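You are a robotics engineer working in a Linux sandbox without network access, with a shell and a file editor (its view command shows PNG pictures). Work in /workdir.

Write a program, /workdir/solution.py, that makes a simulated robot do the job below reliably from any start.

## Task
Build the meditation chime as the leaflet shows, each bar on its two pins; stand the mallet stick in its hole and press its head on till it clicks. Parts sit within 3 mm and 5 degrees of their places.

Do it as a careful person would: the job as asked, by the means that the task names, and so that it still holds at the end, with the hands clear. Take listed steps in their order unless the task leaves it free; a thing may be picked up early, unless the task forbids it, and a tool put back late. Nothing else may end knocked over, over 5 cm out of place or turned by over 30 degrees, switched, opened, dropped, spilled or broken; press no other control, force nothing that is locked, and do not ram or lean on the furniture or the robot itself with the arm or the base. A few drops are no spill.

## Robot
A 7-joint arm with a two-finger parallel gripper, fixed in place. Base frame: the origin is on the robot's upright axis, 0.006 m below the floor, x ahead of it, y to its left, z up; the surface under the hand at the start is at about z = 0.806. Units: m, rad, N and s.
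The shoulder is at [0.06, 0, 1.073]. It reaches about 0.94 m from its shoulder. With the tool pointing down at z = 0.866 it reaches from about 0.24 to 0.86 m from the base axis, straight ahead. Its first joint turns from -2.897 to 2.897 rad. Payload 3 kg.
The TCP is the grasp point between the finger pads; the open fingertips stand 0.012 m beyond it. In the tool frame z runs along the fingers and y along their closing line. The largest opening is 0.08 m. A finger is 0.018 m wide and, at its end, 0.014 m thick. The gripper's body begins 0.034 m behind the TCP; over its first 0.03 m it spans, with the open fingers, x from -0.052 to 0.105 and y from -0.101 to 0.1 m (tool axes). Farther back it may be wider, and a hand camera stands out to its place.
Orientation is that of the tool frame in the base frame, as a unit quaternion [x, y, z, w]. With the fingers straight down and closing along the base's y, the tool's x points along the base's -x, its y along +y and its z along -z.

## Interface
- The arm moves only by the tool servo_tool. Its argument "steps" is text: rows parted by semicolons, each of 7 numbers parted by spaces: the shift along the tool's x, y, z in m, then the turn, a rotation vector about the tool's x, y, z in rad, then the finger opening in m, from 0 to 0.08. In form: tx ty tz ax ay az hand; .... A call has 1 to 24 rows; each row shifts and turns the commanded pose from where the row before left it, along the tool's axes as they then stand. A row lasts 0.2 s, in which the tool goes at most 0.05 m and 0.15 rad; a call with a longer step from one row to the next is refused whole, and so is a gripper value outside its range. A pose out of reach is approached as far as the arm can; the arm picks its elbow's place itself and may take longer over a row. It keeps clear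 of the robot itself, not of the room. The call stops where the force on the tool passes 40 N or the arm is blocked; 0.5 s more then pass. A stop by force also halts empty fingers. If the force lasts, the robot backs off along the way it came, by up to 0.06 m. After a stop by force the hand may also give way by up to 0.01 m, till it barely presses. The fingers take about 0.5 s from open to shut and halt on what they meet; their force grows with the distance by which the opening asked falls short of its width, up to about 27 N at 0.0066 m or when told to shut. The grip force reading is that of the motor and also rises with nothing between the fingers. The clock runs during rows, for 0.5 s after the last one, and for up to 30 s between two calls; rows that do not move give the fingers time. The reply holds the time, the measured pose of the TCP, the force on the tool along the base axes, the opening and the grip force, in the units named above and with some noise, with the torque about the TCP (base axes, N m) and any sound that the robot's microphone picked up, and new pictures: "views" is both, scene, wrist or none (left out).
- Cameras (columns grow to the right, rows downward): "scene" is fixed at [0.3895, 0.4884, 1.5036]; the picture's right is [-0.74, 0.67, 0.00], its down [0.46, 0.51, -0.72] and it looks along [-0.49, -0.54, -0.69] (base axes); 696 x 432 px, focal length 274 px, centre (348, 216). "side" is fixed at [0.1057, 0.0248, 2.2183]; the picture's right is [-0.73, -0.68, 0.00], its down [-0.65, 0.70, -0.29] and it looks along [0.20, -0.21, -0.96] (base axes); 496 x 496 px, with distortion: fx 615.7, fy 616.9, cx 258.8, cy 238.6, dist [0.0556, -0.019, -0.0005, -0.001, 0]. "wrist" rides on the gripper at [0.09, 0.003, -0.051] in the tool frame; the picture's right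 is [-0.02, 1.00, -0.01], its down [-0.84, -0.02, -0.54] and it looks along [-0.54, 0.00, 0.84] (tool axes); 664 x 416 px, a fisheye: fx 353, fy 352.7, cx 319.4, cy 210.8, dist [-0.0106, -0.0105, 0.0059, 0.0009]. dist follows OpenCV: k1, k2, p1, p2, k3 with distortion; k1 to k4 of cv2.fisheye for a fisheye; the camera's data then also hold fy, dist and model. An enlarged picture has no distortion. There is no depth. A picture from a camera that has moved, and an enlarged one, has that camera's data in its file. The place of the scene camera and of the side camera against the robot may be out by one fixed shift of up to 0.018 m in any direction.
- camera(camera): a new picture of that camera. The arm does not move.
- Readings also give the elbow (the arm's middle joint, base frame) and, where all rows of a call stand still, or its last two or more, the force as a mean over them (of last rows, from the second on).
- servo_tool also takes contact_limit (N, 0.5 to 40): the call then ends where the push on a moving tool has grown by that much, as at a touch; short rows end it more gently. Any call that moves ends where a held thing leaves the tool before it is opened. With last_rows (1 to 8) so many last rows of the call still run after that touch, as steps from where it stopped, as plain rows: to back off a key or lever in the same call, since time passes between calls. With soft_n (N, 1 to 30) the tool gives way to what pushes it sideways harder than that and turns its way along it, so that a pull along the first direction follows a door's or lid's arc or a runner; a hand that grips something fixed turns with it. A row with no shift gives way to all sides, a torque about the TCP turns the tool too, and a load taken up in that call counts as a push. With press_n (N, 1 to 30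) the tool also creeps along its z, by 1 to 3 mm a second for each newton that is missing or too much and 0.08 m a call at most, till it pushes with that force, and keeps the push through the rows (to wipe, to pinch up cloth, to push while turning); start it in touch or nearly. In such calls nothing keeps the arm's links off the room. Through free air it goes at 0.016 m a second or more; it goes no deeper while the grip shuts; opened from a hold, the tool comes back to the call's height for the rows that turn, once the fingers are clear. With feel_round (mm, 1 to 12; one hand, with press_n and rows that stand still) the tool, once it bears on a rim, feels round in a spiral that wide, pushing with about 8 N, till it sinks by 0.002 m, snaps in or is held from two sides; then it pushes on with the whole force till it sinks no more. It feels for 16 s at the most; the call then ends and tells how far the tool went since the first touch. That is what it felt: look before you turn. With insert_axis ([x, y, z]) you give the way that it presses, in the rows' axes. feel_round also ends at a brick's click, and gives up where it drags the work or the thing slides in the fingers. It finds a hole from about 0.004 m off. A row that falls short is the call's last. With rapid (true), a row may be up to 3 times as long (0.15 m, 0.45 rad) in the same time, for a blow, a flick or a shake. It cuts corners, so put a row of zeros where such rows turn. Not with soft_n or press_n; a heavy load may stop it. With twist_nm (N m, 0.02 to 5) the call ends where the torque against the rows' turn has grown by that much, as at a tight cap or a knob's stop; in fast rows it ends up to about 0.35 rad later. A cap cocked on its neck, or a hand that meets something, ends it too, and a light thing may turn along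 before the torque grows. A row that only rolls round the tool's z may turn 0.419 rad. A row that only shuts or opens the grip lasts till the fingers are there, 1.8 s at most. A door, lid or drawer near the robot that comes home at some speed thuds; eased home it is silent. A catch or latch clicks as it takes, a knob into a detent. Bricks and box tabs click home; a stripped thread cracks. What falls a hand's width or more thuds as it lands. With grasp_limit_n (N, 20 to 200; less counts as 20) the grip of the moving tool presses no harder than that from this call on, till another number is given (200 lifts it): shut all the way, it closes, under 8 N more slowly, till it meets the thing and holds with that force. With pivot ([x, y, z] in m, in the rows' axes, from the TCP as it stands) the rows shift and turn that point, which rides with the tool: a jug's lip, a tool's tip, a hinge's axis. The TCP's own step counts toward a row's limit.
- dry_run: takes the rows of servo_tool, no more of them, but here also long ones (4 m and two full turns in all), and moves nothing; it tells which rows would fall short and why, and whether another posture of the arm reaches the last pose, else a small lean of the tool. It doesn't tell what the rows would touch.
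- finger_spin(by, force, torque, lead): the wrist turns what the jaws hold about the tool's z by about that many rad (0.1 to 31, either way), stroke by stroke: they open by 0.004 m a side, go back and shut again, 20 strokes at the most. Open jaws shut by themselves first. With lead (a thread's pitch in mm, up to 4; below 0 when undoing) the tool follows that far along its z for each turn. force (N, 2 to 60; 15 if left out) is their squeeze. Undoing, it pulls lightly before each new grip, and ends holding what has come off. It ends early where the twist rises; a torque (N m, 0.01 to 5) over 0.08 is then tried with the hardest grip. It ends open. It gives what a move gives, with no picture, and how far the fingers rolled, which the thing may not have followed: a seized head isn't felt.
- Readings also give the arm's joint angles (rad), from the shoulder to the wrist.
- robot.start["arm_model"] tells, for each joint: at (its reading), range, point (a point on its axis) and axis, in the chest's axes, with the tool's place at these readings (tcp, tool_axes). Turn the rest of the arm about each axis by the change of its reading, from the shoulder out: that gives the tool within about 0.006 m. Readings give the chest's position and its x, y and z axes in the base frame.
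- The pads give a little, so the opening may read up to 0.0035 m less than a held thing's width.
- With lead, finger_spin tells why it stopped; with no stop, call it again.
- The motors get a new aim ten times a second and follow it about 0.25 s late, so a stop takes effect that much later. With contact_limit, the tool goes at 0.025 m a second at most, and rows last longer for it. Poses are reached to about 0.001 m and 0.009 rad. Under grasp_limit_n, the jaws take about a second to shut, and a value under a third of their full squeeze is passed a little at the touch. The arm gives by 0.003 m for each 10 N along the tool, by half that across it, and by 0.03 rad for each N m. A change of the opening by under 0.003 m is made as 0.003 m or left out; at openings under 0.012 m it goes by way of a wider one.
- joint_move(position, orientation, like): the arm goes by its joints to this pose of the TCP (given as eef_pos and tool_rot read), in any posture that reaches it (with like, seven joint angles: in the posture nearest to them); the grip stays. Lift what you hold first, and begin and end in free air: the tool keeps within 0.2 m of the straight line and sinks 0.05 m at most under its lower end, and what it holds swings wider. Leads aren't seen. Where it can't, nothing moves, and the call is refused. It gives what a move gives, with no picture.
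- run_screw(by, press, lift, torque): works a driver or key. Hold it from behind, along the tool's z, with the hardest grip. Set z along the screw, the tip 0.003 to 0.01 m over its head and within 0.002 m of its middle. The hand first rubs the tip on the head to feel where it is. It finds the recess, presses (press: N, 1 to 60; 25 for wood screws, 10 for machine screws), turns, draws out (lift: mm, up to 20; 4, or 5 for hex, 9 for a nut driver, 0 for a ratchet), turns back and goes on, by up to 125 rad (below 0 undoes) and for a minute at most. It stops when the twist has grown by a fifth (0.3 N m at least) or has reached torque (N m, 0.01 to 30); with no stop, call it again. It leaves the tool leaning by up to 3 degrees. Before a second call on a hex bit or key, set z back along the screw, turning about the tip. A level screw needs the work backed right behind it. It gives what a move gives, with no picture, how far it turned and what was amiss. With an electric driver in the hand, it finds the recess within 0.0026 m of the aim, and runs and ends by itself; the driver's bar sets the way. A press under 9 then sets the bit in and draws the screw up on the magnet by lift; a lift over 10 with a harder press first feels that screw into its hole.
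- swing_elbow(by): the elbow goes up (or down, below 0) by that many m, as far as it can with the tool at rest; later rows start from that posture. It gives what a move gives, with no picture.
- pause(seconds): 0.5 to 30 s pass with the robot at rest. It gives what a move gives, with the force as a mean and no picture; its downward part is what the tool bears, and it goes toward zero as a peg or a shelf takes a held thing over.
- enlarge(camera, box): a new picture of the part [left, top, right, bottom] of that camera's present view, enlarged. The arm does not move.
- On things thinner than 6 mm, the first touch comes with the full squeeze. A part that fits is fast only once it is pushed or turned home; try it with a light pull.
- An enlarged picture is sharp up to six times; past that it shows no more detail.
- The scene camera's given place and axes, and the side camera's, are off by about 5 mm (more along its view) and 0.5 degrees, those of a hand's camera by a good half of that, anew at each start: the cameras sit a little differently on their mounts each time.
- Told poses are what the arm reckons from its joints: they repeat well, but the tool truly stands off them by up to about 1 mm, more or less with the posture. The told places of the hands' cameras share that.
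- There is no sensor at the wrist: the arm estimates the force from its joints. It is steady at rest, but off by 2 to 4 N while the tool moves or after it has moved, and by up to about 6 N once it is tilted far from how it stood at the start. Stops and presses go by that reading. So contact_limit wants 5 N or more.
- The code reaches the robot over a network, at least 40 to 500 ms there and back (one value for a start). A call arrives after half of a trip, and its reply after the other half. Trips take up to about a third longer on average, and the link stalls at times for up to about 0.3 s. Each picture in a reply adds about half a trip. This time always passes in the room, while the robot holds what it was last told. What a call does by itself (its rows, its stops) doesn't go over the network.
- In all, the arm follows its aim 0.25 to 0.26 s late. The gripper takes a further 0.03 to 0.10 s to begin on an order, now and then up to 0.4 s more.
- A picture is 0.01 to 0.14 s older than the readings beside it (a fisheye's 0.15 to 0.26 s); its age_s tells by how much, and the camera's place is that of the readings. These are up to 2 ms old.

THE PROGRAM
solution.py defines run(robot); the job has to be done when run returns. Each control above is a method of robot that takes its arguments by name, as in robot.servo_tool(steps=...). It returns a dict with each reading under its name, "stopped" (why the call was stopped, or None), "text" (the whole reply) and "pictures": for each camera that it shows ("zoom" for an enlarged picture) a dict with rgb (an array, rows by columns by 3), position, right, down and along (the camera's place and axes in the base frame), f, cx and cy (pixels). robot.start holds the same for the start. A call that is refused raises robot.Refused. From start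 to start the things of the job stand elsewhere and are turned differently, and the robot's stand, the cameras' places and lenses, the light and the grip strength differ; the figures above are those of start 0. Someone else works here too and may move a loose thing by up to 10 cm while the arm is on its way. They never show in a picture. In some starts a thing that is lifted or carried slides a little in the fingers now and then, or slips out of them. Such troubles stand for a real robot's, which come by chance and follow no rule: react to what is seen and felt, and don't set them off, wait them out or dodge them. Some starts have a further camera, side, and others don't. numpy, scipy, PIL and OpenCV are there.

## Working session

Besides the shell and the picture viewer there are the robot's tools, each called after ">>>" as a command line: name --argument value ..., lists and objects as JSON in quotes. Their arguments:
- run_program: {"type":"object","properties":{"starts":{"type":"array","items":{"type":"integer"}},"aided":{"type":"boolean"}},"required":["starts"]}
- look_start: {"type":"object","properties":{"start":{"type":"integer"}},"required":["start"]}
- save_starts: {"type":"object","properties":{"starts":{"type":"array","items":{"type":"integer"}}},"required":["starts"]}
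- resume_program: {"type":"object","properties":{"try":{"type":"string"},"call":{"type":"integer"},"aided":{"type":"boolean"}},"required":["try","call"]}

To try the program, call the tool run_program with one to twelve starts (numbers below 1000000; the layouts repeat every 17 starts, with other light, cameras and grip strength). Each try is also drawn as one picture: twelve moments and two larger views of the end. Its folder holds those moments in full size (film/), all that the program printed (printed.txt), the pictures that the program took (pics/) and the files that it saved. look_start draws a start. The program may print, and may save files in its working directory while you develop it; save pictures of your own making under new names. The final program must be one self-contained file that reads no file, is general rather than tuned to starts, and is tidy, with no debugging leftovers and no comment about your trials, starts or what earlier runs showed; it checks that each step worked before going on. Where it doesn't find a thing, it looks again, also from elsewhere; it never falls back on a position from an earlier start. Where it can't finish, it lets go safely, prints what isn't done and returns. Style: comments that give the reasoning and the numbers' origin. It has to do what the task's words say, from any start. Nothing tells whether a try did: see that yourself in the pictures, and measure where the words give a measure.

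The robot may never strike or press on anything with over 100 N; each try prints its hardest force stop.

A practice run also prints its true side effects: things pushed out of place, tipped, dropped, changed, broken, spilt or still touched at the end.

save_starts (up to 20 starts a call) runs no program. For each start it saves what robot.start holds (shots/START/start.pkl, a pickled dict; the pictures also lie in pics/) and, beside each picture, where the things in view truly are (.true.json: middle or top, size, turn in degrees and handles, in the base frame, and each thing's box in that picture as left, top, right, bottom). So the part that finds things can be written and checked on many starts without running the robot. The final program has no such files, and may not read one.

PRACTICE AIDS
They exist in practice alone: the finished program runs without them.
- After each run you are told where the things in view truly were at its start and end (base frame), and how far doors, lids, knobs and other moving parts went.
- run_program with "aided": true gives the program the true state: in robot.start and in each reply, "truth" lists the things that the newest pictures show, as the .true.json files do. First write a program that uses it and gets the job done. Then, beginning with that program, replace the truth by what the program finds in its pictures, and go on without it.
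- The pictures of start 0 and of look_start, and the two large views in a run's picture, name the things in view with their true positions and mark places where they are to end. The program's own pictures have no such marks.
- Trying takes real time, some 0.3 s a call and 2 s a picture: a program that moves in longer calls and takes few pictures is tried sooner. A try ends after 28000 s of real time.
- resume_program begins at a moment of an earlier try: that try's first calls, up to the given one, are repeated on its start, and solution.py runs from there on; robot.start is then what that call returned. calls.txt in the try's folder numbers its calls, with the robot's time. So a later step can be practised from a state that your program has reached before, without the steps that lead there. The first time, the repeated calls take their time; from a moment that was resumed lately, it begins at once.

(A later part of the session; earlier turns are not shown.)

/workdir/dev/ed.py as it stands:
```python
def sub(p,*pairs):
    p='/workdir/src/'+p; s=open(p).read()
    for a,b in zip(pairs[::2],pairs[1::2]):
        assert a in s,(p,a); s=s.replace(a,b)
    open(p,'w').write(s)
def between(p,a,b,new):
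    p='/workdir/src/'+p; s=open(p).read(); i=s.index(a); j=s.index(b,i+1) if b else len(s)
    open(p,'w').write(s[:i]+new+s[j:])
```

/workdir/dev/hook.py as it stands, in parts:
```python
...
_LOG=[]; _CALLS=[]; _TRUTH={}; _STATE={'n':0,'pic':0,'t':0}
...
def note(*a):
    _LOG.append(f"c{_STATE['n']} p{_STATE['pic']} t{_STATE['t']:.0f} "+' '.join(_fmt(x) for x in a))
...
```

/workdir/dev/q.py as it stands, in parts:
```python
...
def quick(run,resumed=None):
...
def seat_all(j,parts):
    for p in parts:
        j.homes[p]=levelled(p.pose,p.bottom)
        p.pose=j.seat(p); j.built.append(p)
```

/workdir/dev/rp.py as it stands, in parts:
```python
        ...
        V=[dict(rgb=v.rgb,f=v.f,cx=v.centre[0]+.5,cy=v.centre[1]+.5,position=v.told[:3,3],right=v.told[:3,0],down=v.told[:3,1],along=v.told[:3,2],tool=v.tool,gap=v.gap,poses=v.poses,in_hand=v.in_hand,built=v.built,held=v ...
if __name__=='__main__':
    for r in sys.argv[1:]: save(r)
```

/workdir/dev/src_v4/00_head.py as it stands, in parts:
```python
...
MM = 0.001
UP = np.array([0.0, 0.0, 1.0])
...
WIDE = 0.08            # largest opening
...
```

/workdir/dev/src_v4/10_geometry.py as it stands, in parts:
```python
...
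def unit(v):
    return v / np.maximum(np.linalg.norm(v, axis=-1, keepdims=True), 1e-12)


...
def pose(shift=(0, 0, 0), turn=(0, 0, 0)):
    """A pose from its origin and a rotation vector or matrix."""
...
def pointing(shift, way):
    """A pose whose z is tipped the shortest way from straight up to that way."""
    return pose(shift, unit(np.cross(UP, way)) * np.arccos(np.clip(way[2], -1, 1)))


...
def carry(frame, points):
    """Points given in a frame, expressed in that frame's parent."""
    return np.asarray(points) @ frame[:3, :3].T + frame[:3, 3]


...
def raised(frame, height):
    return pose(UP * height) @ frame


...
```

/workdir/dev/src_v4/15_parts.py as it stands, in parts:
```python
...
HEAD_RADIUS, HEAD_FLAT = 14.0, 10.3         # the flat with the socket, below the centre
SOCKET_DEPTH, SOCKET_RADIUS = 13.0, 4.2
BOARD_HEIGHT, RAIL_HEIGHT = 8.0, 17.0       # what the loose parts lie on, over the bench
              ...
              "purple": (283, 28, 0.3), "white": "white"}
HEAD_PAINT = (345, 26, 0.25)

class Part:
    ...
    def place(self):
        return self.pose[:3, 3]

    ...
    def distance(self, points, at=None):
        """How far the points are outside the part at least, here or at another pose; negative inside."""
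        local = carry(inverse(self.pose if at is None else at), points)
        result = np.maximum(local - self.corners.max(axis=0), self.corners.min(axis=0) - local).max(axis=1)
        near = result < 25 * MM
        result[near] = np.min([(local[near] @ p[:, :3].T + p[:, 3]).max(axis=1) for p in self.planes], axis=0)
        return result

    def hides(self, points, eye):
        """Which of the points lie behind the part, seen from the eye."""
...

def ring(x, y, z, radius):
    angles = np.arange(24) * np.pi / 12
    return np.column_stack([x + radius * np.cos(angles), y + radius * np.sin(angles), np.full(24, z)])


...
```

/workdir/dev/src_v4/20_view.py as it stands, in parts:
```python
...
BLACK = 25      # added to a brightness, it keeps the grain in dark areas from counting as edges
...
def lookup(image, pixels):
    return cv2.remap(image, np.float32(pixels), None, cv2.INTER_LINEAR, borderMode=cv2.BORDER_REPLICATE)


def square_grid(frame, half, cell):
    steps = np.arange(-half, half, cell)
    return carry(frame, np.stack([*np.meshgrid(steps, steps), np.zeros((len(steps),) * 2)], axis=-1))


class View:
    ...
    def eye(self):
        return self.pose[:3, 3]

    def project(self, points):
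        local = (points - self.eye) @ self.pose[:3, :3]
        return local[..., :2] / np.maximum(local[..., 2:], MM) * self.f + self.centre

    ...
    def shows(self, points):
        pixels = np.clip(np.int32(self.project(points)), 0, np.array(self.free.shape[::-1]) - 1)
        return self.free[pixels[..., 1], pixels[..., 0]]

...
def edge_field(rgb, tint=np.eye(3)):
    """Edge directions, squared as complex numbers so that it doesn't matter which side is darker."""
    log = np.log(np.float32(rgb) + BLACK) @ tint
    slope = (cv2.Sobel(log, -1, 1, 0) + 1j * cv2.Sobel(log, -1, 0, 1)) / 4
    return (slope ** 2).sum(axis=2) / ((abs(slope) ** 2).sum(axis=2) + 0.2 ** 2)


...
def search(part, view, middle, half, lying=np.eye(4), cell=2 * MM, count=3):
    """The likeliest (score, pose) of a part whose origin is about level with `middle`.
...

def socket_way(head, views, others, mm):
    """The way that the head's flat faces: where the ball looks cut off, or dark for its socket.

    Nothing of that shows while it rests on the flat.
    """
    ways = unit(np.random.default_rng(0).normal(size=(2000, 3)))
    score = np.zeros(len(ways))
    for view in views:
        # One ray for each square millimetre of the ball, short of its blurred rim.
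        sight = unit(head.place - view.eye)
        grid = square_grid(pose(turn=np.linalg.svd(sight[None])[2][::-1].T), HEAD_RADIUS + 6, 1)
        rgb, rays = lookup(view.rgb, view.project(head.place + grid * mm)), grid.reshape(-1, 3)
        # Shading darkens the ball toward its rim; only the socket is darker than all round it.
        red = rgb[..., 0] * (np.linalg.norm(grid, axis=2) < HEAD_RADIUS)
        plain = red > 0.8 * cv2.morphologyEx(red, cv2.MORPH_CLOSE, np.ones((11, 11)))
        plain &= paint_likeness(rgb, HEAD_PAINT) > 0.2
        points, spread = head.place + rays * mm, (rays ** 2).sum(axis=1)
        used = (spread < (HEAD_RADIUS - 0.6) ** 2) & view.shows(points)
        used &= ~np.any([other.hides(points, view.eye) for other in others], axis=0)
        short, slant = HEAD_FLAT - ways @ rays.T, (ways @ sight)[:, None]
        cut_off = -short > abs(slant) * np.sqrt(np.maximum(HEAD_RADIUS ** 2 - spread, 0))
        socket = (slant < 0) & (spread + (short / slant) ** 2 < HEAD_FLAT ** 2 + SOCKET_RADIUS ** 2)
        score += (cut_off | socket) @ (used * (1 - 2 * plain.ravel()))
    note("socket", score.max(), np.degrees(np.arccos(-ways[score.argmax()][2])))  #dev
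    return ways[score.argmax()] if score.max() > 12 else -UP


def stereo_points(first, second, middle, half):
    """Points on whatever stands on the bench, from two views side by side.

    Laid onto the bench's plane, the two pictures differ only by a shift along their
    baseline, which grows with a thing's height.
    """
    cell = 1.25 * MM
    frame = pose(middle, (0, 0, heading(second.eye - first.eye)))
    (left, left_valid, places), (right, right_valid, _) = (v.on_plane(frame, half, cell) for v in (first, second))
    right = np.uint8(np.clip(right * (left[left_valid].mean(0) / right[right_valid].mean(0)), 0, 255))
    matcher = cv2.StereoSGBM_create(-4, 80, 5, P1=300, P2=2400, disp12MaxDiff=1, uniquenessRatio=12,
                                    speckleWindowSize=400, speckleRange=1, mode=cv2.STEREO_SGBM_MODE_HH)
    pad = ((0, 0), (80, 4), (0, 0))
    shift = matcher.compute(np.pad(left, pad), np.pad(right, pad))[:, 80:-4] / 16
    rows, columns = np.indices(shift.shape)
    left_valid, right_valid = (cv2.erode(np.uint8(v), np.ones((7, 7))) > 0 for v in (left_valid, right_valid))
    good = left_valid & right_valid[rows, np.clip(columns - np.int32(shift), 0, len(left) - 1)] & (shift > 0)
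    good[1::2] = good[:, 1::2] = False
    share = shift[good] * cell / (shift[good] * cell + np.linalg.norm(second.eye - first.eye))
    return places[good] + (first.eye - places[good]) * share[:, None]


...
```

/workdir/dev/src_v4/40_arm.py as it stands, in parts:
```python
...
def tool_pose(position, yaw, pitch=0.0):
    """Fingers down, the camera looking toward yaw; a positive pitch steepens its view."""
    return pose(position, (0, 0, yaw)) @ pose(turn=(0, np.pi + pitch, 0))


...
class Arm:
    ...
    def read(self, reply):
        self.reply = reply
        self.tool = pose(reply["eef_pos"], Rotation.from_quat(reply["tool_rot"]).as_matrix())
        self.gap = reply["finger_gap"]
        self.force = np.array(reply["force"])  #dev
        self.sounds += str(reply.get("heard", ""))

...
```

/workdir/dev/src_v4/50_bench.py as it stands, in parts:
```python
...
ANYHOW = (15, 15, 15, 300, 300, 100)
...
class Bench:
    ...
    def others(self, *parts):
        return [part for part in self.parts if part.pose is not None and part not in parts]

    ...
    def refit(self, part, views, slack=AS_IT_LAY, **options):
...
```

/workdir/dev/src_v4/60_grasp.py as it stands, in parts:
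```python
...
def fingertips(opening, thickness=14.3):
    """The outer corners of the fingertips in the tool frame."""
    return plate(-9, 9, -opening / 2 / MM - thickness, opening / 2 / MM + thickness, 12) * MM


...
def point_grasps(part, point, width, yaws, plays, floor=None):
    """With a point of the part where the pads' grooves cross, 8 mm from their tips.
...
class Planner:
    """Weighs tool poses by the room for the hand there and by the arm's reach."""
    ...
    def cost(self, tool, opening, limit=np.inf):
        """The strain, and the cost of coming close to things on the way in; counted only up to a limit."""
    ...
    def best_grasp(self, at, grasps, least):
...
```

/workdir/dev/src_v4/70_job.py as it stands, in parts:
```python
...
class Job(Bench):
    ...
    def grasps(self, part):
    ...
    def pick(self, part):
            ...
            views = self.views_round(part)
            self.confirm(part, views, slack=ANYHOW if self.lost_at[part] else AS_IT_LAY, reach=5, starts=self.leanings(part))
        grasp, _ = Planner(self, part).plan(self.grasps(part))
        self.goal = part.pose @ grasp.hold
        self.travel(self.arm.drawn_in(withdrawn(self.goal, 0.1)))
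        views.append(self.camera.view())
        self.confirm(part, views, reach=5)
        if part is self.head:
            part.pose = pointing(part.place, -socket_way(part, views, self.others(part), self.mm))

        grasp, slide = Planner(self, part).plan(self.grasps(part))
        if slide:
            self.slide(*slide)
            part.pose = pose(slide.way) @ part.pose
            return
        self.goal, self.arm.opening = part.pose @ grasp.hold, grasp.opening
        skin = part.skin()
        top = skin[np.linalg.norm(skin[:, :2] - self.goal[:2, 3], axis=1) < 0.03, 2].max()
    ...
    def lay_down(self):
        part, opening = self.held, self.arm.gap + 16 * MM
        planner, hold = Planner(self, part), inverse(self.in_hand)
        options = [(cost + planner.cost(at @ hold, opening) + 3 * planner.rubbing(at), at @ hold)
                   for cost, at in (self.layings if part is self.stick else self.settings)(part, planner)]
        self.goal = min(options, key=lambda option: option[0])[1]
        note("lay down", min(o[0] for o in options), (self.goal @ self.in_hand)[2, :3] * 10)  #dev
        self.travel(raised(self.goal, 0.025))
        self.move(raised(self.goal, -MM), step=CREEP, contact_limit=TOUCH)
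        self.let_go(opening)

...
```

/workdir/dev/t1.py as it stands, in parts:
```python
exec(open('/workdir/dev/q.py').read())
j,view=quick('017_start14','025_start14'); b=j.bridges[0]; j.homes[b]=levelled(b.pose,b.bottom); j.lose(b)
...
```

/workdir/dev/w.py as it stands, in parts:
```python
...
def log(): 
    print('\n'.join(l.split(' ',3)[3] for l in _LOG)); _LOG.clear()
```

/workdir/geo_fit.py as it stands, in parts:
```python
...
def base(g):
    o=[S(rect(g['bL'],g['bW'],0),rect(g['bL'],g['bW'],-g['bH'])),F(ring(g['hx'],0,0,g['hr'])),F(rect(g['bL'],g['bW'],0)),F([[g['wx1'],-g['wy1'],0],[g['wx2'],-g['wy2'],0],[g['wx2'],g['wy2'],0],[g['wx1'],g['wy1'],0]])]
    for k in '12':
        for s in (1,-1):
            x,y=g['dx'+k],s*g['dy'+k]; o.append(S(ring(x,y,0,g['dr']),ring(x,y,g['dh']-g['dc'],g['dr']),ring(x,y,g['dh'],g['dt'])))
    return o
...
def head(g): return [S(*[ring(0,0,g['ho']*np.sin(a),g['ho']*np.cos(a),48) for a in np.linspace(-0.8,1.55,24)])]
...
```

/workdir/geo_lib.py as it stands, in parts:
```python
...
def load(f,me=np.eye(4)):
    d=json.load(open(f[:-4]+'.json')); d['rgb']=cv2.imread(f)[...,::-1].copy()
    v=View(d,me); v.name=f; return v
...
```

View /workdir/v/a.png

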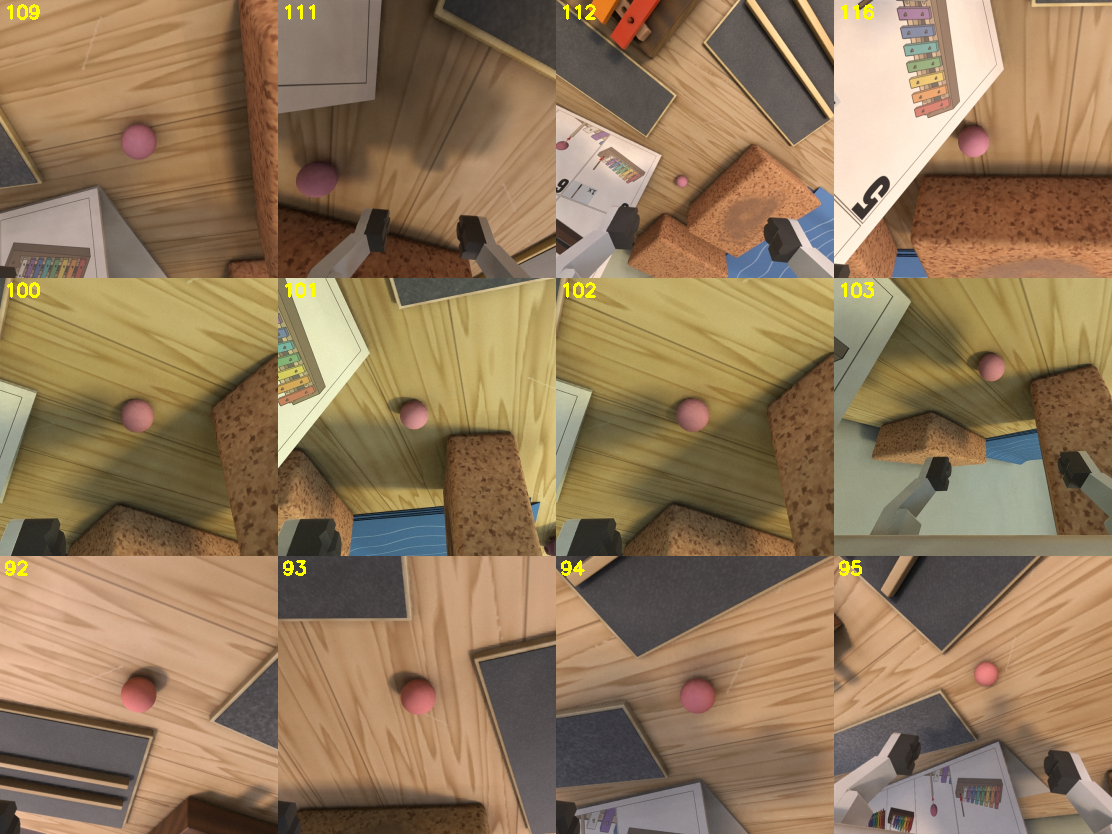

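```bash
cd /workdir; cat dev/q.py; grep -h " socket " runs/0*/log.txt | awk '{printf "%d/%d ", $5, $6}' | cut -c1-900; echo; awk '/^def paint_likeness/{f=1} f{print; if(++n>16)exit}' src/20_view.py
```

```text
"""quick(run) -> job (current source, state after the survey; cached) and view(n) (lazy, 1-based)"""
exec(open('/workdir/dev/w.py').read())
def quick(run,resumed=None):
    f=f'/workdir/v/q_{run}.pkl'; R='/workdir/runs/'+run
    if not os.path.exists(f):
        G={}; exec(compile(open(R+'/solution.py').read(),'sol','exec'),G)
        k=G['Job'](G['_Spy'](Replay(R))); k.survey()
        pickle.dump(dict(mm=k.mm,level=k.level,clutter=k.clutter,boards=k.boards,mount_error=k.camera.mount_error,poses=[p.pose for p in k.parts]),open(f,'wb'))
    d=pickle.load(open(f,'rb')); r=Replay(R); j=Job(r)
    j.resize(d['mm']/MM); j.level=d['level']; j.clutter=d['clutter']; j.boards=d['boards']; j.camera.mount_error=d['mount_error']
    for p,q in zip(j.parts,d['poses']): p.pose=q
    j.bridges.sort(key=lambda b: np.linalg.norm(b.place-j.base.place))
    if resumed: r=Replay('/workdir/runs/'+resumed)
    P=[None]; last=r.start
    for n,kw,x in r.C:
        if isinstance(x,str): continue
        if n=='enlarge': P.append((x,last))
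        elif 'eef_pos' in x: last=x
    def view(n):
        x,l=P[n]; z=dict(x['pictures']['zoom'],rgb=cv2.imread(r.F[n-1])[...,::-1]); tool=pose(l['eef_pos'],Rotation.from_quat(l['tool_rot']).as_matrix())
        v=View(z,d['mount_error'],make_hand(l['finger_gap'],tool)); v.tool=tool; v.gap=l['finger_gap']; v.truth=x.get('truth'); v.n=n; return v
    return j,view
def seat_all(j,parts):
    for p in parts:
        j.homes[p]=levelled(p.pose,p.bottom)
        p.pose=j.seat(p); j.built.append(p)
0/24 0/24 0/24 6/45 0/66 0/24 0/50 0/50 0/50 0/50 0/50 0/50 0/50 0/50 0/24 0/66 0/14 0/24 0/66 0/14 2/22 1/13 16/42 16/56 11/45 76/130 14/37 0/24 0/83 0/14 0/24 2/16 3/87 0/24 0/14 0/50 15/38 0/24 0/66 0/50 0/66 0/50 1/25 0/50 0/66 0/50 0/66 0/50 0/66 0/50 0/66 0/50 0/66 0/50 0/66 0/50 0/66 0/50 0/66 0/50 0/66 0/50 

def paint_likeness(rgb, paint):
    hue, saturation, value = cv2.split(cv2.cvtColor(np.float32(rgb / 255), cv2.COLOR_RGB2HSV))
    if paint == "white":
        return np.clip((0.4 - saturation) / 0.15, 0, 1) * np.clip((value / np.median(value) - 0.7) / 0.2, 0, 1)
    centre, play, least = paint
    off = np.degrees(wrap(np.radians(hue - centre)))
    return np.exp(-(off / play) ** 4) * np.clip((saturation - least) / 0.2 + 0.5, 0, 1)


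def edge_field(rgb, tint=np.eye(3)):
    """Edge directions, squared as complex numbers so that it doesn't matter which side is darker."""
    log = np.log(np.float32(rgb) + BLACK) @ tint
    slope = (cv2.Sobel(log, -1, 1, 0) + 1j * cv2.Sobel(log, -1, 0, 1)) / 4
    return (slope ** 2).sum(axis=2) / ((abs(slope) ** 2).sum(axis=2) + 0.2 ** 2)


def peaks(score, places, count):
```

```bash
cd /workdir && cat > dev/sk.py <<'E'
exec(open('/workdir/dev/q.py').read())
import re
def cases(run):
    L=open(f'/workdir/runs/{run}/log.txt').read().split('\n'); out=[]; last=None
    for l in L:
        m=re.match(r'c\d+ p(\d+) t\d+ (.*)',l)
        if not m: continue
        p=int(m[1]); t=m[2]
        if t.startswith(('===== head','SETBACK','spotted head')): last=p
        if t.startswith('lay down'): last=p
        if t.startswith('socket'): out.append(list(range(max(last+1,p-3),p+1)))
    return out
if __name__=='__main__':
    D=[]
    for run in sorted(os.listdir('/workdir/runs')):
        if run[:3] not in ('023','030'): continue
        j,view=quick(run); seat_all(j,[*j.bridges,*j.bars,j.stick])
        for pics in cases(run)[:5 if run.endswith(('102','_start30','33')) else 1]:
            V=[view(n) for n in pics]; h=j.head
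            c=search(h,V[0],np.r_[(V[0].eye+V[0].pose[:3,2]*(j.level-V[0].eye[2])/V[0].pose[2,2])[:2],j.level+.018],.1,count=1)
            h.pose=c[0][1]; s=j.refit(h,V,ANYHOW,reach=8); s=j.refit(h,V)
            crops=[]
            for v in V:
                sight=unit(h.place-v.eye); r=unit(np.cross(sight,UP)); d=np.cross(sight,r)
                grid=square_grid(pose(turn=np.column_stack([r,d,sight])),20,.5)
                crops.append(lookup(v.rgb,v.project(h.place+grid*j.mm)))
            D.append(dict(run=run,pics=pics,pose=h.pose,crops=crops,seen=s))
    pickle.dump(D,open('/workdir/v/sk.pkl','wb'))
    rows=[]
    for i,d in enumerate(D):
        c=[np.uint8(x) for x in d['crops']]; c+=[c[0]*0]*(4-len(c)); r=np.ascontiguousarray(np.hstack(c)[...,::-1])
        cv2.putText(r,f"{i}:{d['run'][9:]} p{d['pics'][-1]}",(0,10),0,.35,(0,255,255),1); rows.append(r)
    rows+=[rows[0]*0]*(-len(rows)%3)
    cv2.imwrite('/workdir/v/a.png',np.hstack([np.vstack(rows[i::3]) for i in range(3)]))
E
time python3 dev/sk.py
```

```text
real	6m52.662s
user	6m57.704s
sys	0m7.846s
```

View /workdir/v/a.png

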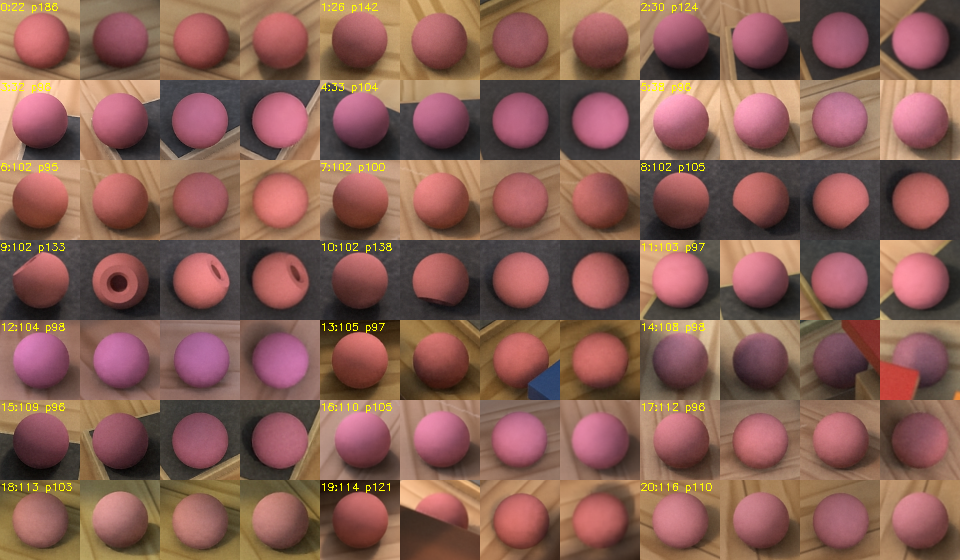

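```bash
cd /workdir && for d in runs/023_* runs/030_*; do echo -n "${d:14}: "; awk '/=====/{exit} /    head|spotted head/' $d/log.txt | awk '{if($4=="head")printf "%s/%s ", $5,$6; else printf "=> %s",$6}'; echo; done | paste - - - | cut -c1-200; awk '/^def search\(/{f=1} /^def search_stick/{f=0} f' src/20_view.py; grep -n -A8 "^def square_grid\|^def lookup" src/20_view.py
```

```text
22: 0.77/0.95 => 1.34	26: 0.84/0.92 0.82/1.00 => 1.41	30: 0.80/0.94 0.80/0.91 0.71/0.98 0.63/0.30 0.52/0.34 => 1.34
32: 0.86/1.00 => 1.43	33: 0.87/1.00 => 1.43	38: 0.86/0.98 => 1.41
102: 0.74/0.95 => 1.32	103: 0.84/1.00 => 1.41	104: 0.62/1.00 => 1.31
105: 0.78/1.00 => 1.39	108: 0.86/1.00 => 1.43	109: 0.92/1.00 => 1.46
110: 0.86/0.99 => 1.42	112: 0.84/0.97 => 1.39	113: 0.61/0.99 => 1.29
114: 0.75/0.95 => 1.33	116: 0.80/1.00 => 1.40	
def search(part, view, middle, half, lying=np.eye(4), cell=2 * MM, count=3):
    """The likeliest (score, pose) of a part whose origin is about level with `middle`.

    The outline from above is matched, in every turn, against the picture laid onto that level.
    """
    rgb, valid, places = view.on_plane(pose(middle), half, cell)
    edges = valid * edge_field(rgb, part.tint)
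    paint = valid * paint_likeness(rgb, part.paint) if part.paint else None
    if part.paint and paint.sum() * cell ** 2 < (12 * MM) ** 2:
        return []

    model = copy.copy(part)
    model.pose = lying
    points, tangents, _ = model.outline(10 * UP)
    seen = ~model.hides(points, 10 * UP)
    points, normals = points[seen] @ (1, 1j, 0) / cell, unit(tangents[seen, :2]) @ (1j, -1)
    weights = np.ones(len(points))
    if lying[2, 2] < 0.9 and not part.paint:
        # On its side, a bridge differs from any long edge only by the edges across it: at its pins, but not beside them.
        across, aside = normals.real ** 2 > 0.5, PITCH * MM / 4 / cell
        points = np.r_[points, points[across] - aside, points[across] + aside]
        normals = np.r_[normals, normals[across], normals[across]]
        weights = np.r_[1 + 2 * across, np.full(2 * across.sum(), -1.5)] * len(points) / np.sum(1 + 2 * across)

    size = fft.next_fast_len(len(rgb) + int(abs(points).max()))

    def spectrum(at, values):
        stencil = np.zeros((size, size), np.complex64)
        np.add.at(stencil, (np.int32(at.imag.round()) % size, np.int32(at.real.round()) % size), values)
        return fft.fft2(stencil).conj() / len(at)

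    edges = fft.fft2(np.complex64(edges), (size, size))
    paint = fft.fft2(np.complex64(paint), (size, size)) if part.paint else None
    turns = part.turns if lying[2, 2] > 0.9 else 1
    angles = np.arange(0, 2 * np.pi / turns, 1.6 / abs(points).max()) if turns else [0.0]
    score, turn = np.full(valid.shape, -1.0), np.zeros(valid.shape)
    for angle in angles:
        spin = np.exp(1j * angle)
        match = edges * spectrum(points * spin, (normals * spin) ** 2 * weights)
        if part.paint:
            # The paint has to fill the outline, and to end soon outside it.
            inner = np.r_[points * 0.85, points * 0.4]
            outer = points * (1 + 4 / abs(points.real).max()) + 1j * points.imag * 0.8 * (turns > 0)
            match = match / 2 + paint * (spectrum(inner * spin, 1) - spectrum(outer * spin, 0.7)) / 2
        match = fft.ifft2(match).real[:len(rgb), :len(rgb)]
        turn[match > score] = angle
        score = np.maximum(score, match)
    return [(score[best], pose(places[best], (0, 0, turn[best])) @ lying) for best in peaks(score, places, count)]


def stick_likeness(views, joints, ways, shaft, mm):
    """How well the views show the sleeve ending at the joints, and that many mm of shaft along the ways.

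    A rail has two such sides, and a board's border such a change from black to wood; only the stick has both.
    """
    # The rest of the sleeve may be hidden in the holder.
    marks = np.arange(-31.5, shaft, 9)
    total, count = 0, 0
    for view in views:
        smooth = cv2.GaussianBlur(view.rgb, (0, 0), 1)
        # Wood lies on wood and black on dark, so faint edges have to count.
        edges = edge_field(smooth, 3 * np.eye(3))
        edges, shade = np.float32(np.dstack([edges.real, edges.imag])), np.log(np.float32(smooth.max(axis=2)) + BLACK)
        across = unit(np.cross(ways, joints - view.eye))
        normal = -(unit(view.project(joints + ways * MM) - view.project(joints)) @ (1, -1j)) ** 2
        samples = []
        for mark in marks:
            axis, radius = joints + ways * mark * mm, (SLEEVE_RADIUS if mark < 0 else SHAFT_RADIUS) * mm
            sides = [(lookup(edges, view.project(axis + side * across)) @ (1, 1j) * normal).real
                     for side in (-radius, radius)]
            samples.append((np.minimum(*sides).clip(0), lookup(shade, view.project(axis)), view.shows(axis)))
        sides, shades, shown = map(np.array, zip(*samples))
        wood, black = shown & (marks > 0)[:, None, None], shown & (marks < 0)[:, None, None]
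        outline = np.sqrt(np.prod([sides.sum(0, where=part) / part.sum(0).clip(4) for part in (wood, black)], axis=0))
        step = shades.min(0, where=wood, initial=9) - shades.max(0, where=black, initial=0)
        two_toned = step.clip(0) / (shades.max(0, where=shown, initial=0) - shades.min(0) + 0.15).clip(0.15)
        total, count = total + 2.5 * outline * two_toned * shown.mean(0), count + shown.mean(0)
    return total / np.maximum(count, len(views) / 2)


14:def lookup(image, pixels):
15-    return cv2.remap(image, np.float32(pixels), None, cv2.INTER_LINEAR, borderMode=cv2.BORDER_REPLICATE)
16-
17-
18:def square_grid(frame, half, cell):
19-    steps = np.arange(-half, half, cell)
20-    return carry(frame, np.stack([*np.meshgrid(steps, steps), np.zeros((len(steps),) * 2)], axis=-1))
21-
22-
23-class View:
24-    """An enlarged picture (it has no distortion), with the hand as it then stood."""
25-
26-    def __init__(self, picture, mount_error, hand):
```

```bash
cd /workdir && python3 - <<'E'
import sys; sys.path.insert(0,'dev')
from ed import *
between('20_view.py','def socket_way(','def stereo_points(','''def socket_way(head, views, others, mm):
    """The way that the head's flat faces, told by the edges round the flat and its socket.

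    Neither shows while it rests on the flat.
    """
    ways = unit(np.random.default_rng(0).normal(size=(4000, 3)))
    rims = np.vstack([ring(0, 0, HEAD_FLAT, radius) for radius in (FLAT_RADIUS, SOCKET_RADIUS)])
    rims = np.array([carry(pointing((0, 0, 0), way), rims) for way in ways])
    steps = np.cross(ways[:, None], rims) * np.pi / 12
    score = np.zeros(len(ways))
    for view in views:
        sight = unit(head.place - view.eye)
        facing = pointing(head.place, -sight)
        edges = edge_field(lookup(view.rgb, view.project(square_grid(facing, 18 * mm, 0.6 * mm))), 2 * np.eye(3))
        places, normals = rims @ facing[:3, :2], steps @ facing[:3, :2] @ (1j, -1) + 1e-9
        found = lookup(np.float32(np.dstack([edges.real, edges.imag])), (places + 18) / 0.6) @ (1, 1j)
        # The ball's own outline tells nothing, and an edge that should show but doesn't counts against a way.
        seen = ((ways @ sight < 0)[:, None] | (rims @ sight < 0) & (np.arange(48) < 24))
        seen &= np.linalg.norm(places, axis=2) < HEAD_RADIUS - 1.2
        skin = head.skin()
        if view.shows(skin).all() and not any(other.hides(skin, view.eye).any() for other in others):
            score += np.sum(seen * abs(normals) * ((found * normals.conj() / normals).real - 0.35), axis=1)
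    note("socket", score.max(), np.degrees(np.arccos(-ways[score.argmax()][2])))  #dev
    return ways[score.argmax()] if score.max() > 4 else -UP


''')
sub('15_parts.py','SOCKET_DEPTH, SOCKET_RADIUS = 13.0, 4.2','FLAT_RADIUS, SOCKET_RADIUS, SOCKET_DEPTH = 9.5, 4.2, 13.0','HEAD_PAINT = (345, 26, 0.25)','HEAD_PAINT = (338, 34, 0.25)')
E
cat > dev/sk2.py <<'E'
exec(open('/workdir/dev/q.py').read())
D=pickle.load(open('/workdir/v/sk.pkl','rb')); out=[]
for i,d in enumerate(D):
    j,view=quick(d['run']); seat_all(j,[*j.bridges,*j.bars,j.stick]); h=j.head; h.pose=d['pose']; V=[view(n) for n in d['pics']]
    w=socket_way(h,V,j.others(h),j.mm); s=_LOG[-1].split()[-2:]; out.append(f"{i}:{float(s[0]):.1f}/{float(s[1]):.0f}")
print(' '.join(out))
E
time python3 dev/sk2.py
```

```text
0:38.4/43 1:8.4/51 2:17.7/63 3:28.5/50 4:20.3/56 5:14.1/46 6:17.6/50 7:13.7/52 8:22.8/58 9:50.4/127 10:19.7/52 11:34.3/55 12:18.6/50 13:23.4/67 14:19.3/49 15:7.5/62 16:28.5/48 17:21.3/49 18:21.3/43 19:36.4/76 20:14.5/52
real	0m7.568s
user	0m7.565s
sys	0m0.211s
```

```bash
cd /workdir && cat > dev/sk3.py <<'E'
exec(open('/workdir/dev/q.py').read())
D=pickle.load(open('/workdir/v/sk.pkl','rb')); C=[]
for i,d in enumerate(D):
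    j,view=quick(d['run']); seat_all(j,[*j.bridges,*j.bars,j.stick]); h=j.head; h.pose=d['pose']; C.append((h,[view(n) for n in d['pics']],j.others(h),j.mm))
ways = unit(np.random.default_rng(0).normal(size=(4000, 3)))
rims = np.vstack([ring(0, 0, HEAD_FLAT, radius) for radius in (FLAT_RADIUS, SOCKET_RADIUS)])
rims = np.array([carry(pointing((0, 0, 0), way), rims) for way in ways])
steps = np.cross(ways[:, None], rims) * np.pi / 12
def sw(head,views,others,mm,gain,side,off,inner):
    score = np.zeros(len(ways))
    for view in views:
        sight = unit(head.place - view.eye)
        facing = pointing(head.place, -sight)
        edges = edge_field(lookup(view.rgb, view.project(square_grid(facing, 18 * mm, 0.5 * mm))), gain * np.eye(3))
        places, normals = rims @ facing[:3, :2], steps @ facing[:3, :2] @ (1j, -1) + 1e-9
        E=np.float32(np.dstack([edges.real, edges.imag])); n=unit(np.dstack([normals.real,normals.imag]))
        f=[(lookup(E, (places + s*n + 18) / 0.5) @ (1, 1j)* normals.conj() / normals).real for s in (0,side,-side)]
        found=f[0]-np.maximum(f[1],f[2]).clip(0) if side else f[0]
        seen = ((ways @ sight < 0)[:, None] | (rims @ sight < 0) & (np.arange(48) < 24))
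        seen &= np.linalg.norm(places, axis=2) < HEAD_RADIUS - inner
        skin = head.skin()
        if view.shows(skin).all() and not any(other.hides(skin, view.eye).any() for other in others):
            score += np.sum(seen * abs(normals) * (found - off), axis=1)
    return score.max(), np.degrees(np.arccos(-ways[score.argmax()][2]))
import sys
for P in eval(sys.argv[1]):
    R=[sw(*c,*P) for c in C]
    print(P,'true',' '.join(f'{R[i][0]:.1f}/{R[i][1]:.0f}' for i in (8,9,10)),'| false',' '.join(f'{i}:{R[i][0]:.1f}' for i in sorted(set(range(21))-{8,9,10},key=lambda i:-R[i][0])[:4]))
E
python3 dev/sk3.py '[(g,s,o,i) for g in (.5,1) for s,o in ((0,.35),(1.5,.1),(1.5,.2)) for i in (.8,1.3)]'
```

```text
(0.5, 0, 0.35, 0.8) true 13.0/50 4.3/51 6.3/50 | false 11:2.7 2:0.7 16:0.6 4:0.6
(0.5, 0, 0.35, 1.3) true 8.5/50 4.9/51 5.9/50 | false 11:1.4 12:0.2 20:0.1 15:0.1
(0.5, 1.5, 0.1, 0.8) true 20.2/50 7.7/51 2.1/43 | false 11:2.4 12:1.3 1:1.0 5:0.9
(0.5, 1.5, 0.1, 1.3) true 13.4/52 8.9/51 0.0/24 | false 12:1.0 16:0.6 7:0.6 11:0.5
(0.5, 1.5, 0.2, 0.8) true 16.6/50 2.7/51 0.9/43 | false 11:1.1 3:0.3 12:0.3 14:0.3
(0.5, 1.5, 0.2, 1.3) true 11.1/52 4.2/51 0.0/24 | false 12:0.2 20:0.1 0:0.0 1:0.0
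(1, 0, 0.35, 0.8) true 18.2/50 26.5/127 13.3/50 | false 11:9.9 19:7.9 0:6.1 2:6.1
(1, 0, 0.35, 1.3) true 12.1/54 23.5/127 12.3/50 | false 19:8.0 0:7.2 11:6.1 13:4.8
(1, 1.5, 0.1, 0.8) true 22.1/50 7.1/51 3.2/43 | false 12:3.4 6:2.3 18:2.2 11:2.1
(1, 1.5, 0.1, 1.3) true 15.0/52 8.2/51 0.0/24 | false 12:2.4 14:2.0 7:1.9 13:1.5
(1, 1.5, 0.2, 0.8) true 18.5/50 2.1/51 1.9/43 | false 11:1.5 12:1.1 17:1.1 3:1.0
(1, 1.5, 0.2, 1.3) true 12.7/52 3.5/51 0.0/24 | false 12:1.1 7:0.8 5:0.5 16:0.4
```

```bash
cd /workdir && cat > dev/sk3.py <<'E'
exec(open('/workdir/dev/q.py').read())
D=pickle.load(open('/workdir/v/sk.pkl','rb')); C=[]
for i,d in enumerate(D):
    j,view=quick(d['run']); seat_all(j,[*j.bridges,*j.bars,j.stick]); h=j.head; h.pose=d['pose']; C.append((h,[view(n) for n in d['pics']],j.others(h),j.mm))
def sw(head,views,others,mm,c,tol,wd):
    ways = unit(np.random.default_rng(0).normal(size=(4000, 3)))
    radii, skin, score = np.arange(0, HEAD_RADIUS + 2, 0.25), head.skin(), np.zeros(len(ways))
    for view in views:
        if not view.shows(skin).all() or any(other.hides(skin, view.eye).any() for other in others): continue
        sight = unit(head.place - view.eye)
        a=np.arange(72)*np.pi/36
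        spokes = np.column_stack([np.cos(a),np.sin(a)]) @ pointing((0,0,0), -sight)[:3,:2].T
        def shade(points): return np.log(np.float32(lookup(view.rgb, view.project(head.place + points * mm))) + BLACK)
        L=shade(spokes[:,None]*(radii[:,None]+.5))-shade(spokes[:,None]*(radii[:,None]-.5))
        g=np.sum((L@(head.tint+.3*np.eye(3)))**2,axis=2); G=cv2.dilate(g/(g+c*c),np.ones((1,tol)))
        out,slant=ways@spokes.T,(ways@sight)[:,None]
        cut=np.arccos(np.minimum(1,HEAD_FLAT/HEAD_RADIUS/np.hypot(out,slant)))-np.arctan2(abs(slant),out)
        r=np.int32(np.round(HEAD_RADIUS*np.cos(cut.clip(0))/.25))
        score+=np.mean(G[np.arange(72),r]-G[:,56],axis=1)*100
        side=unit(np.cross(ways,sight))
        red=shade(ways[:,None]*HEAD_FLAT+side[:,None]*np.array([-7.5,7.5,-2,0,2])[:,None])[...,0]
        dark=np.clip((red[:,:2].min(1)-red[:,2:].max(1))/.3,0,1)
        score+=wd*(-slant[:,0]).clip(0)*(dark-.3)
    return score.max(), np.degrees(np.arccos(-ways[score.argmax()][2]))
import sys
for P in eval(sys.argv[1]):
    R=[sw(*c,*P) for c in C]
    print(P,'true',' '.join(f'{R[i][0]:.1f}/{R[i][1]:.0f}' for i in (8,9,10)),'| false',' '.join(f'{i}:{R[i][0]:.1f}/{R[i][1]:.0f}' for i in sorted(set(range(21))-{8,9,10},key=lambda i:-R[i][0])[:4]))
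E
python3 dev/sk3.py '[(c,t,30) for c in (.15,.3,.5) for t in (3,5)]'
```

```text
(0.15, 3, 30) true 25.1/50 53.0/135 5.5/38 | false 16:7.5/35 12:1.2/50 1:0.7/41 5:0.7/19
(0.15, 5, 30) true 21.6/50 53.3/135 4.6/46 | false 16:3.9/35 12:0.2/50 17:0.2/27 1:0.1/45
(0.3, 3, 30) true 25.3/50 52.0/131 5.9/38 | false 16:8.4/35 12:2.6/50 1:1.5/41 5:1.3/19
(0.3, 5, 30) true 23.1/50 52.8/135 6.5/46 | false 16:5.4/35 12:0.4/50 1:0.2/45 5:0.1/24
(0.5, 3, 30) true 20.4/50 49.1/131 4.2/38 | false 16:5.9/35 12:2.8/50 1:1.6/41 5:1.2/19
(0.5, 5, 30) true 19.1/50 50.0/135 5.8/46 | false 16:4.2/35 12:0.5/50 1:0.2/45 5:0.1/24
```

```bash
cd /workdir && python3 - <<'E'
import sys; sys.path.insert(0,'dev')
from ed import *
between('20_view.py','def socket_way(','def stereo_points(','''def socket_way(head, views, others, mm):
    """The likeliest way for the head's flat to face, and the evidence for it.

    That is the share of the outline that the flat cuts off, summed over the views, and a
    third more for a full view of the dark socket. Neither shows while it rests on the flat.
    """
    ways = unit(np.random.default_rng(0).normal(size=(4000, 3)))
    step, skin, evidence = 0.25, head.skin(), np.zeros(len(ways))
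    radii = np.arange(0, HEAD_RADIUS + 2, step)[:, None]
    for view in views:
        def shade(points):
            return np.log(np.float32(lookup(view.rgb, view.project(head.place + points * mm))) + BLACK)

        if not view.shows(skin).all() or any(other.hides(skin, view.eye).any() for other in others):
            continue
        sight = unit(head.place - view.eye)
        spokes = carry(pointing((0, 0, 0), -sight), ring(0, 0, 0, 1, count=72))
        contrast = np.sum(((shade(spokes[:, None] * (radii + 0.5)) - shade(spokes[:, None] * (radii - 0.5))) @ head.tint) ** 2, axis=2)
        edges = cv2.dilate(contrast / (contrast + 0.2 ** 2), np.ones((1, 5)))
        # Along each spoke, the outline lies where a ray leaves the ball just as it passes the flat's plane.
        outward, slant = ways @ spokes.T, ways @ sight[:, None]
        cut = np.arccos(np.minimum(1, HEAD_FLAT / HEAD_RADIUS / np.hypot(outward, slant))) - np.arctan2(abs(slant), outward)
        outline = np.int32(np.round(HEAD_RADIUS * np.cos(cut.clip(0)) / step))
        evidence += np.mean(edges[np.arange(72), outline] - edges[:, round(HEAD_RADIUS / step)], axis=1)
        across = unit(np.cross(ways, sight))[:, None] * np.array([-1.8, 1.8, -0.5, 0, 0.5])[:, None]
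        red = shade(ways[:, None] * HEAD_FLAT + across * SOCKET_RADIUS)[..., 0]
        darkness = np.clip(red[:, :2].min(axis=1) - red[:, 2:].max(axis=1), 0, 0.4) - 0.1
        evidence += darkness * (-slant[:, 0]).clip(0)
    note("socket", evidence.max() * 100, np.degrees(np.arccos(-ways[evidence.argmax()][2])))  #dev
    return ways[evidence.argmax()], evidence.max()


''')
sub('15_parts.py','''def ring(x, y, z, radius):
    angles = np.arange(24) * np.pi / 12
    return np.column_stack([x + radius * np.cos(angles), y + radius * np.sin(angles), np.full(24, z)])''',
'''def ring(x, y, z, radius, count=24):
    angles = np.linspace(0, 2 * np.pi, count, endpoint=False)
    return np.column_stack([x + radius * np.cos(angles), y + radius * np.sin(angles), np.full(count, z)])''')
sub('70_job.py','''            part.pose = pointing(part.place, -socket_way(part, views, self.others(part), self.mm))
''','''            way, evidence = socket_way(part, views, self.others(part), self.mm)
            # A ball tipped just past its flat's edge gives about 0.06; till it has been handled, that isn't likely.
            part.pose = pointing(part.place, -way if evidence > (0.04 if part in self.homes else 0.12) else UP)
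''')
E
python3 dev/sk2.py
cat > dev/mc.py <<'E'
exec(open('/workdir/dev/q.py').read())
import sys
runs=[r for r in sorted(os.listdir('/workdir/runs')) if r[:3] in ('023','030')][int(sys.argv[1])::2]
for run in runs:
    j,view=quick(run); seat_all(j,[*j.bridges,*j.bars,j.stick]); h=j.head; p0=h.place.copy(); R=np.random.default_rng(1); out=[]
    tall=cKDTree(j.clutter[:,:2]); low=cKDTree(np.vstack([j.boards,j.base.skin()])[:,:2]); onb=p0[2]-j.level>.015
    for k in range(200):
        a=R.uniform(0,6.28); p=p0+R.uniform(.04,.1)*np.r_[np.cos(a),np.sin(a),0]
        if tall.query(p[:2],4)[0][-1]<.024 or (low.query(p[:2])[0]<.02)!=onb or j.base.distance(p[None])[0]<.02: continue
        h.pose=pose(p); P=Planner(j,h); ra=np.arange(48)*np.pi/24
        c,g=P.best_grasp(h.pose,j.grasps(h),300); s=f'{c:.0f}'
        if c>70:
            c2,g=P.best_grasp(h.pose,point_grasps(h,(0,0,0),28*j.mm,ra,[(6+2*abs(x),x) for x in (10,-10,21,-21)]),c); s+=f'>{c2:.0f}'
            pickle.dump(p,open(f'/workdir/v/mc_{run}_{len(out)}.pkl','wb'))
        out.append(s)
        if len(out)==8: break
    print(run[9:],int(run[9:])%17,' '.join(out),flush=True)
E
(OMP_NUM_THREADS=1 timeout 560 python3 dev/mc.py 0 > v/mc0.txt &  OMP_NUM_THREADS=1 timeout 560 python3 dev/mc.py 1 > v/mc1.txt; wait); cat v/mc0.txt v/mc1.txt
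```

```text
0:0.1/53 1:0.3/45 2:0.0/14 3:0.0/4 4:0.0/14 5:0.1/24 6:0.0/24 7:0.0/14 8:20.7/50 9:70.8/133 10:5.4/46 11:0.0/14 12:0.3/50 13:0.0/19 14:0.0/62 15:0.0/14 16:5.3/35 17:0.2/28 18:0.0/14 19:0.0/24 20:0.0/14
22 5 50 300>300 118>77 21 300>300 300>300 28 76>55
30 13 1 1 1 1 1 14 1 26
33 16 1 1 1 1 8 1 1 1
102 0 1 8 1 1 1 1 2 1
104 2 5 25 2 11 24 4 10 13
108 6 11 5 10 7 7 5 7 10
110 8 1 1 1 1 1 1 15 1
113 11 300>300 300>300 20 46 14 300>300 300>300 300>300
116 14 1 14 1 11 201>60 46 6 11
26 9 4 7 1 4 2 1 7 7
32 15 1 27 17 16 1 4 1 28
38 4 1 33 37 1 1 1 15 9
103 1 42 1 24 29 1 7 1 1
105 3 10 10 8 7 10 10 10 10
109 7 1 1 1 1 1 10 1 1
112 10 25 24 34 4 24 8 5 21
114 12 10 8 11 7 7 7 7 7
```

```bash
cd /workdir; cat > dev/mc2.py <<'E'
exec(open('/workdir/dev/q.py').read())
j,view=quick('030_start116'); seat_all(j,[*j.bridges,*j.bars,j.stick]); h=j.head; h.pose=pose((.745,.513,j.level+.0103*j.mm/MM)); print(j.refit(h,[view(115),view(116),view(117)]),h.place)
P=Planner(j,h); ra=np.arange(48)*np.pi/24
c,g=P.best_grasp(h.pose,point_grasps(h,(0,0,0),28*j.mm,ra,[(6+2*abs(x),x) for x in (10,-10,21,-21)]),400); print(c,g and g.hold[:3,2:])
R=np.random.default_rng(0)
def tool(x,kind):
    yaw,pitch,roll,aside=x
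    t=tool_pose(h.place,yaw,pitch)@pose(turn=(roll,0,0))
    if kind=='top': return raised(t,.014)@pose((0,np.sign(aside)*.047*(abs(aside)>.3),-.012))
    return t@pose((0,np.clip(aside,-1,1)*.023,-.009))
for kind in('top','grasp'):
    def f(x):
        t=tool(x,kind); return P.cost(t,WIDE if kind=='top' else .034+.046*min(abs(x[3]),1))+20*max(0,(j.level-carry(t,fingertips(WIDE))[:,2].min())/MM)
    X=R.uniform([-3.2,-1.1,-.6,-1],[3.2,1.1,.6,1],(3000,4)); F=np.array([f(x) for x in X])
    for i in np.argsort(F)[:3]:
        x,c=X[i],F[i]
        for k in range(250):
            y=x+R.normal(size=4)*.06; d=f(y)
            if d<c: x,c=y,d
        print(kind,round(c),x.round(2))
im=np.full((500,500,3),255,np.uint8)
for p in sorted(j.clutter.tolist(),key=lambda p:p[2]):
    z=min(1,(p[2]-j.level)/.15); cv2.circle(im,(int(250-(p[1]-h.place[1])*1000),int(250-(p[0]-h.place[0])*1000)),2,tuple(int(v) for v in cv2.applyColorMap(np.uint8([[z*255]]),2)[0,0]),-1)
cv2.circle(im,(250,250),14,(200,0,255),2); cv2.imwrite('/workdir/v/a.png',im)
E
time python3 dev/mc2.py
```

```text
0.9904761904761905 [0.75 0.51 0.8 ]
139.2020717796266 [[ 0.48 -0.  ]
 [-0.06 -0.02]
 [-0.88  0.01]]
top 7 [ 1.84 -0.05  0.22  0.32]
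top 9 [ 1.87 -0.01  0.21  0.89]
top 6 [-0.5  -0.35 -0.2  -0.92]
grasp 39 [-3.19  0.41  0.04  0.47]
grasp 40 [-0.1  -0.4  -0.03 -0.56]
grasp 42 [-3.21  0.42  0.    0.61]
real	0m32.939s
user	0m32.874s
sys	0m0.110s
```

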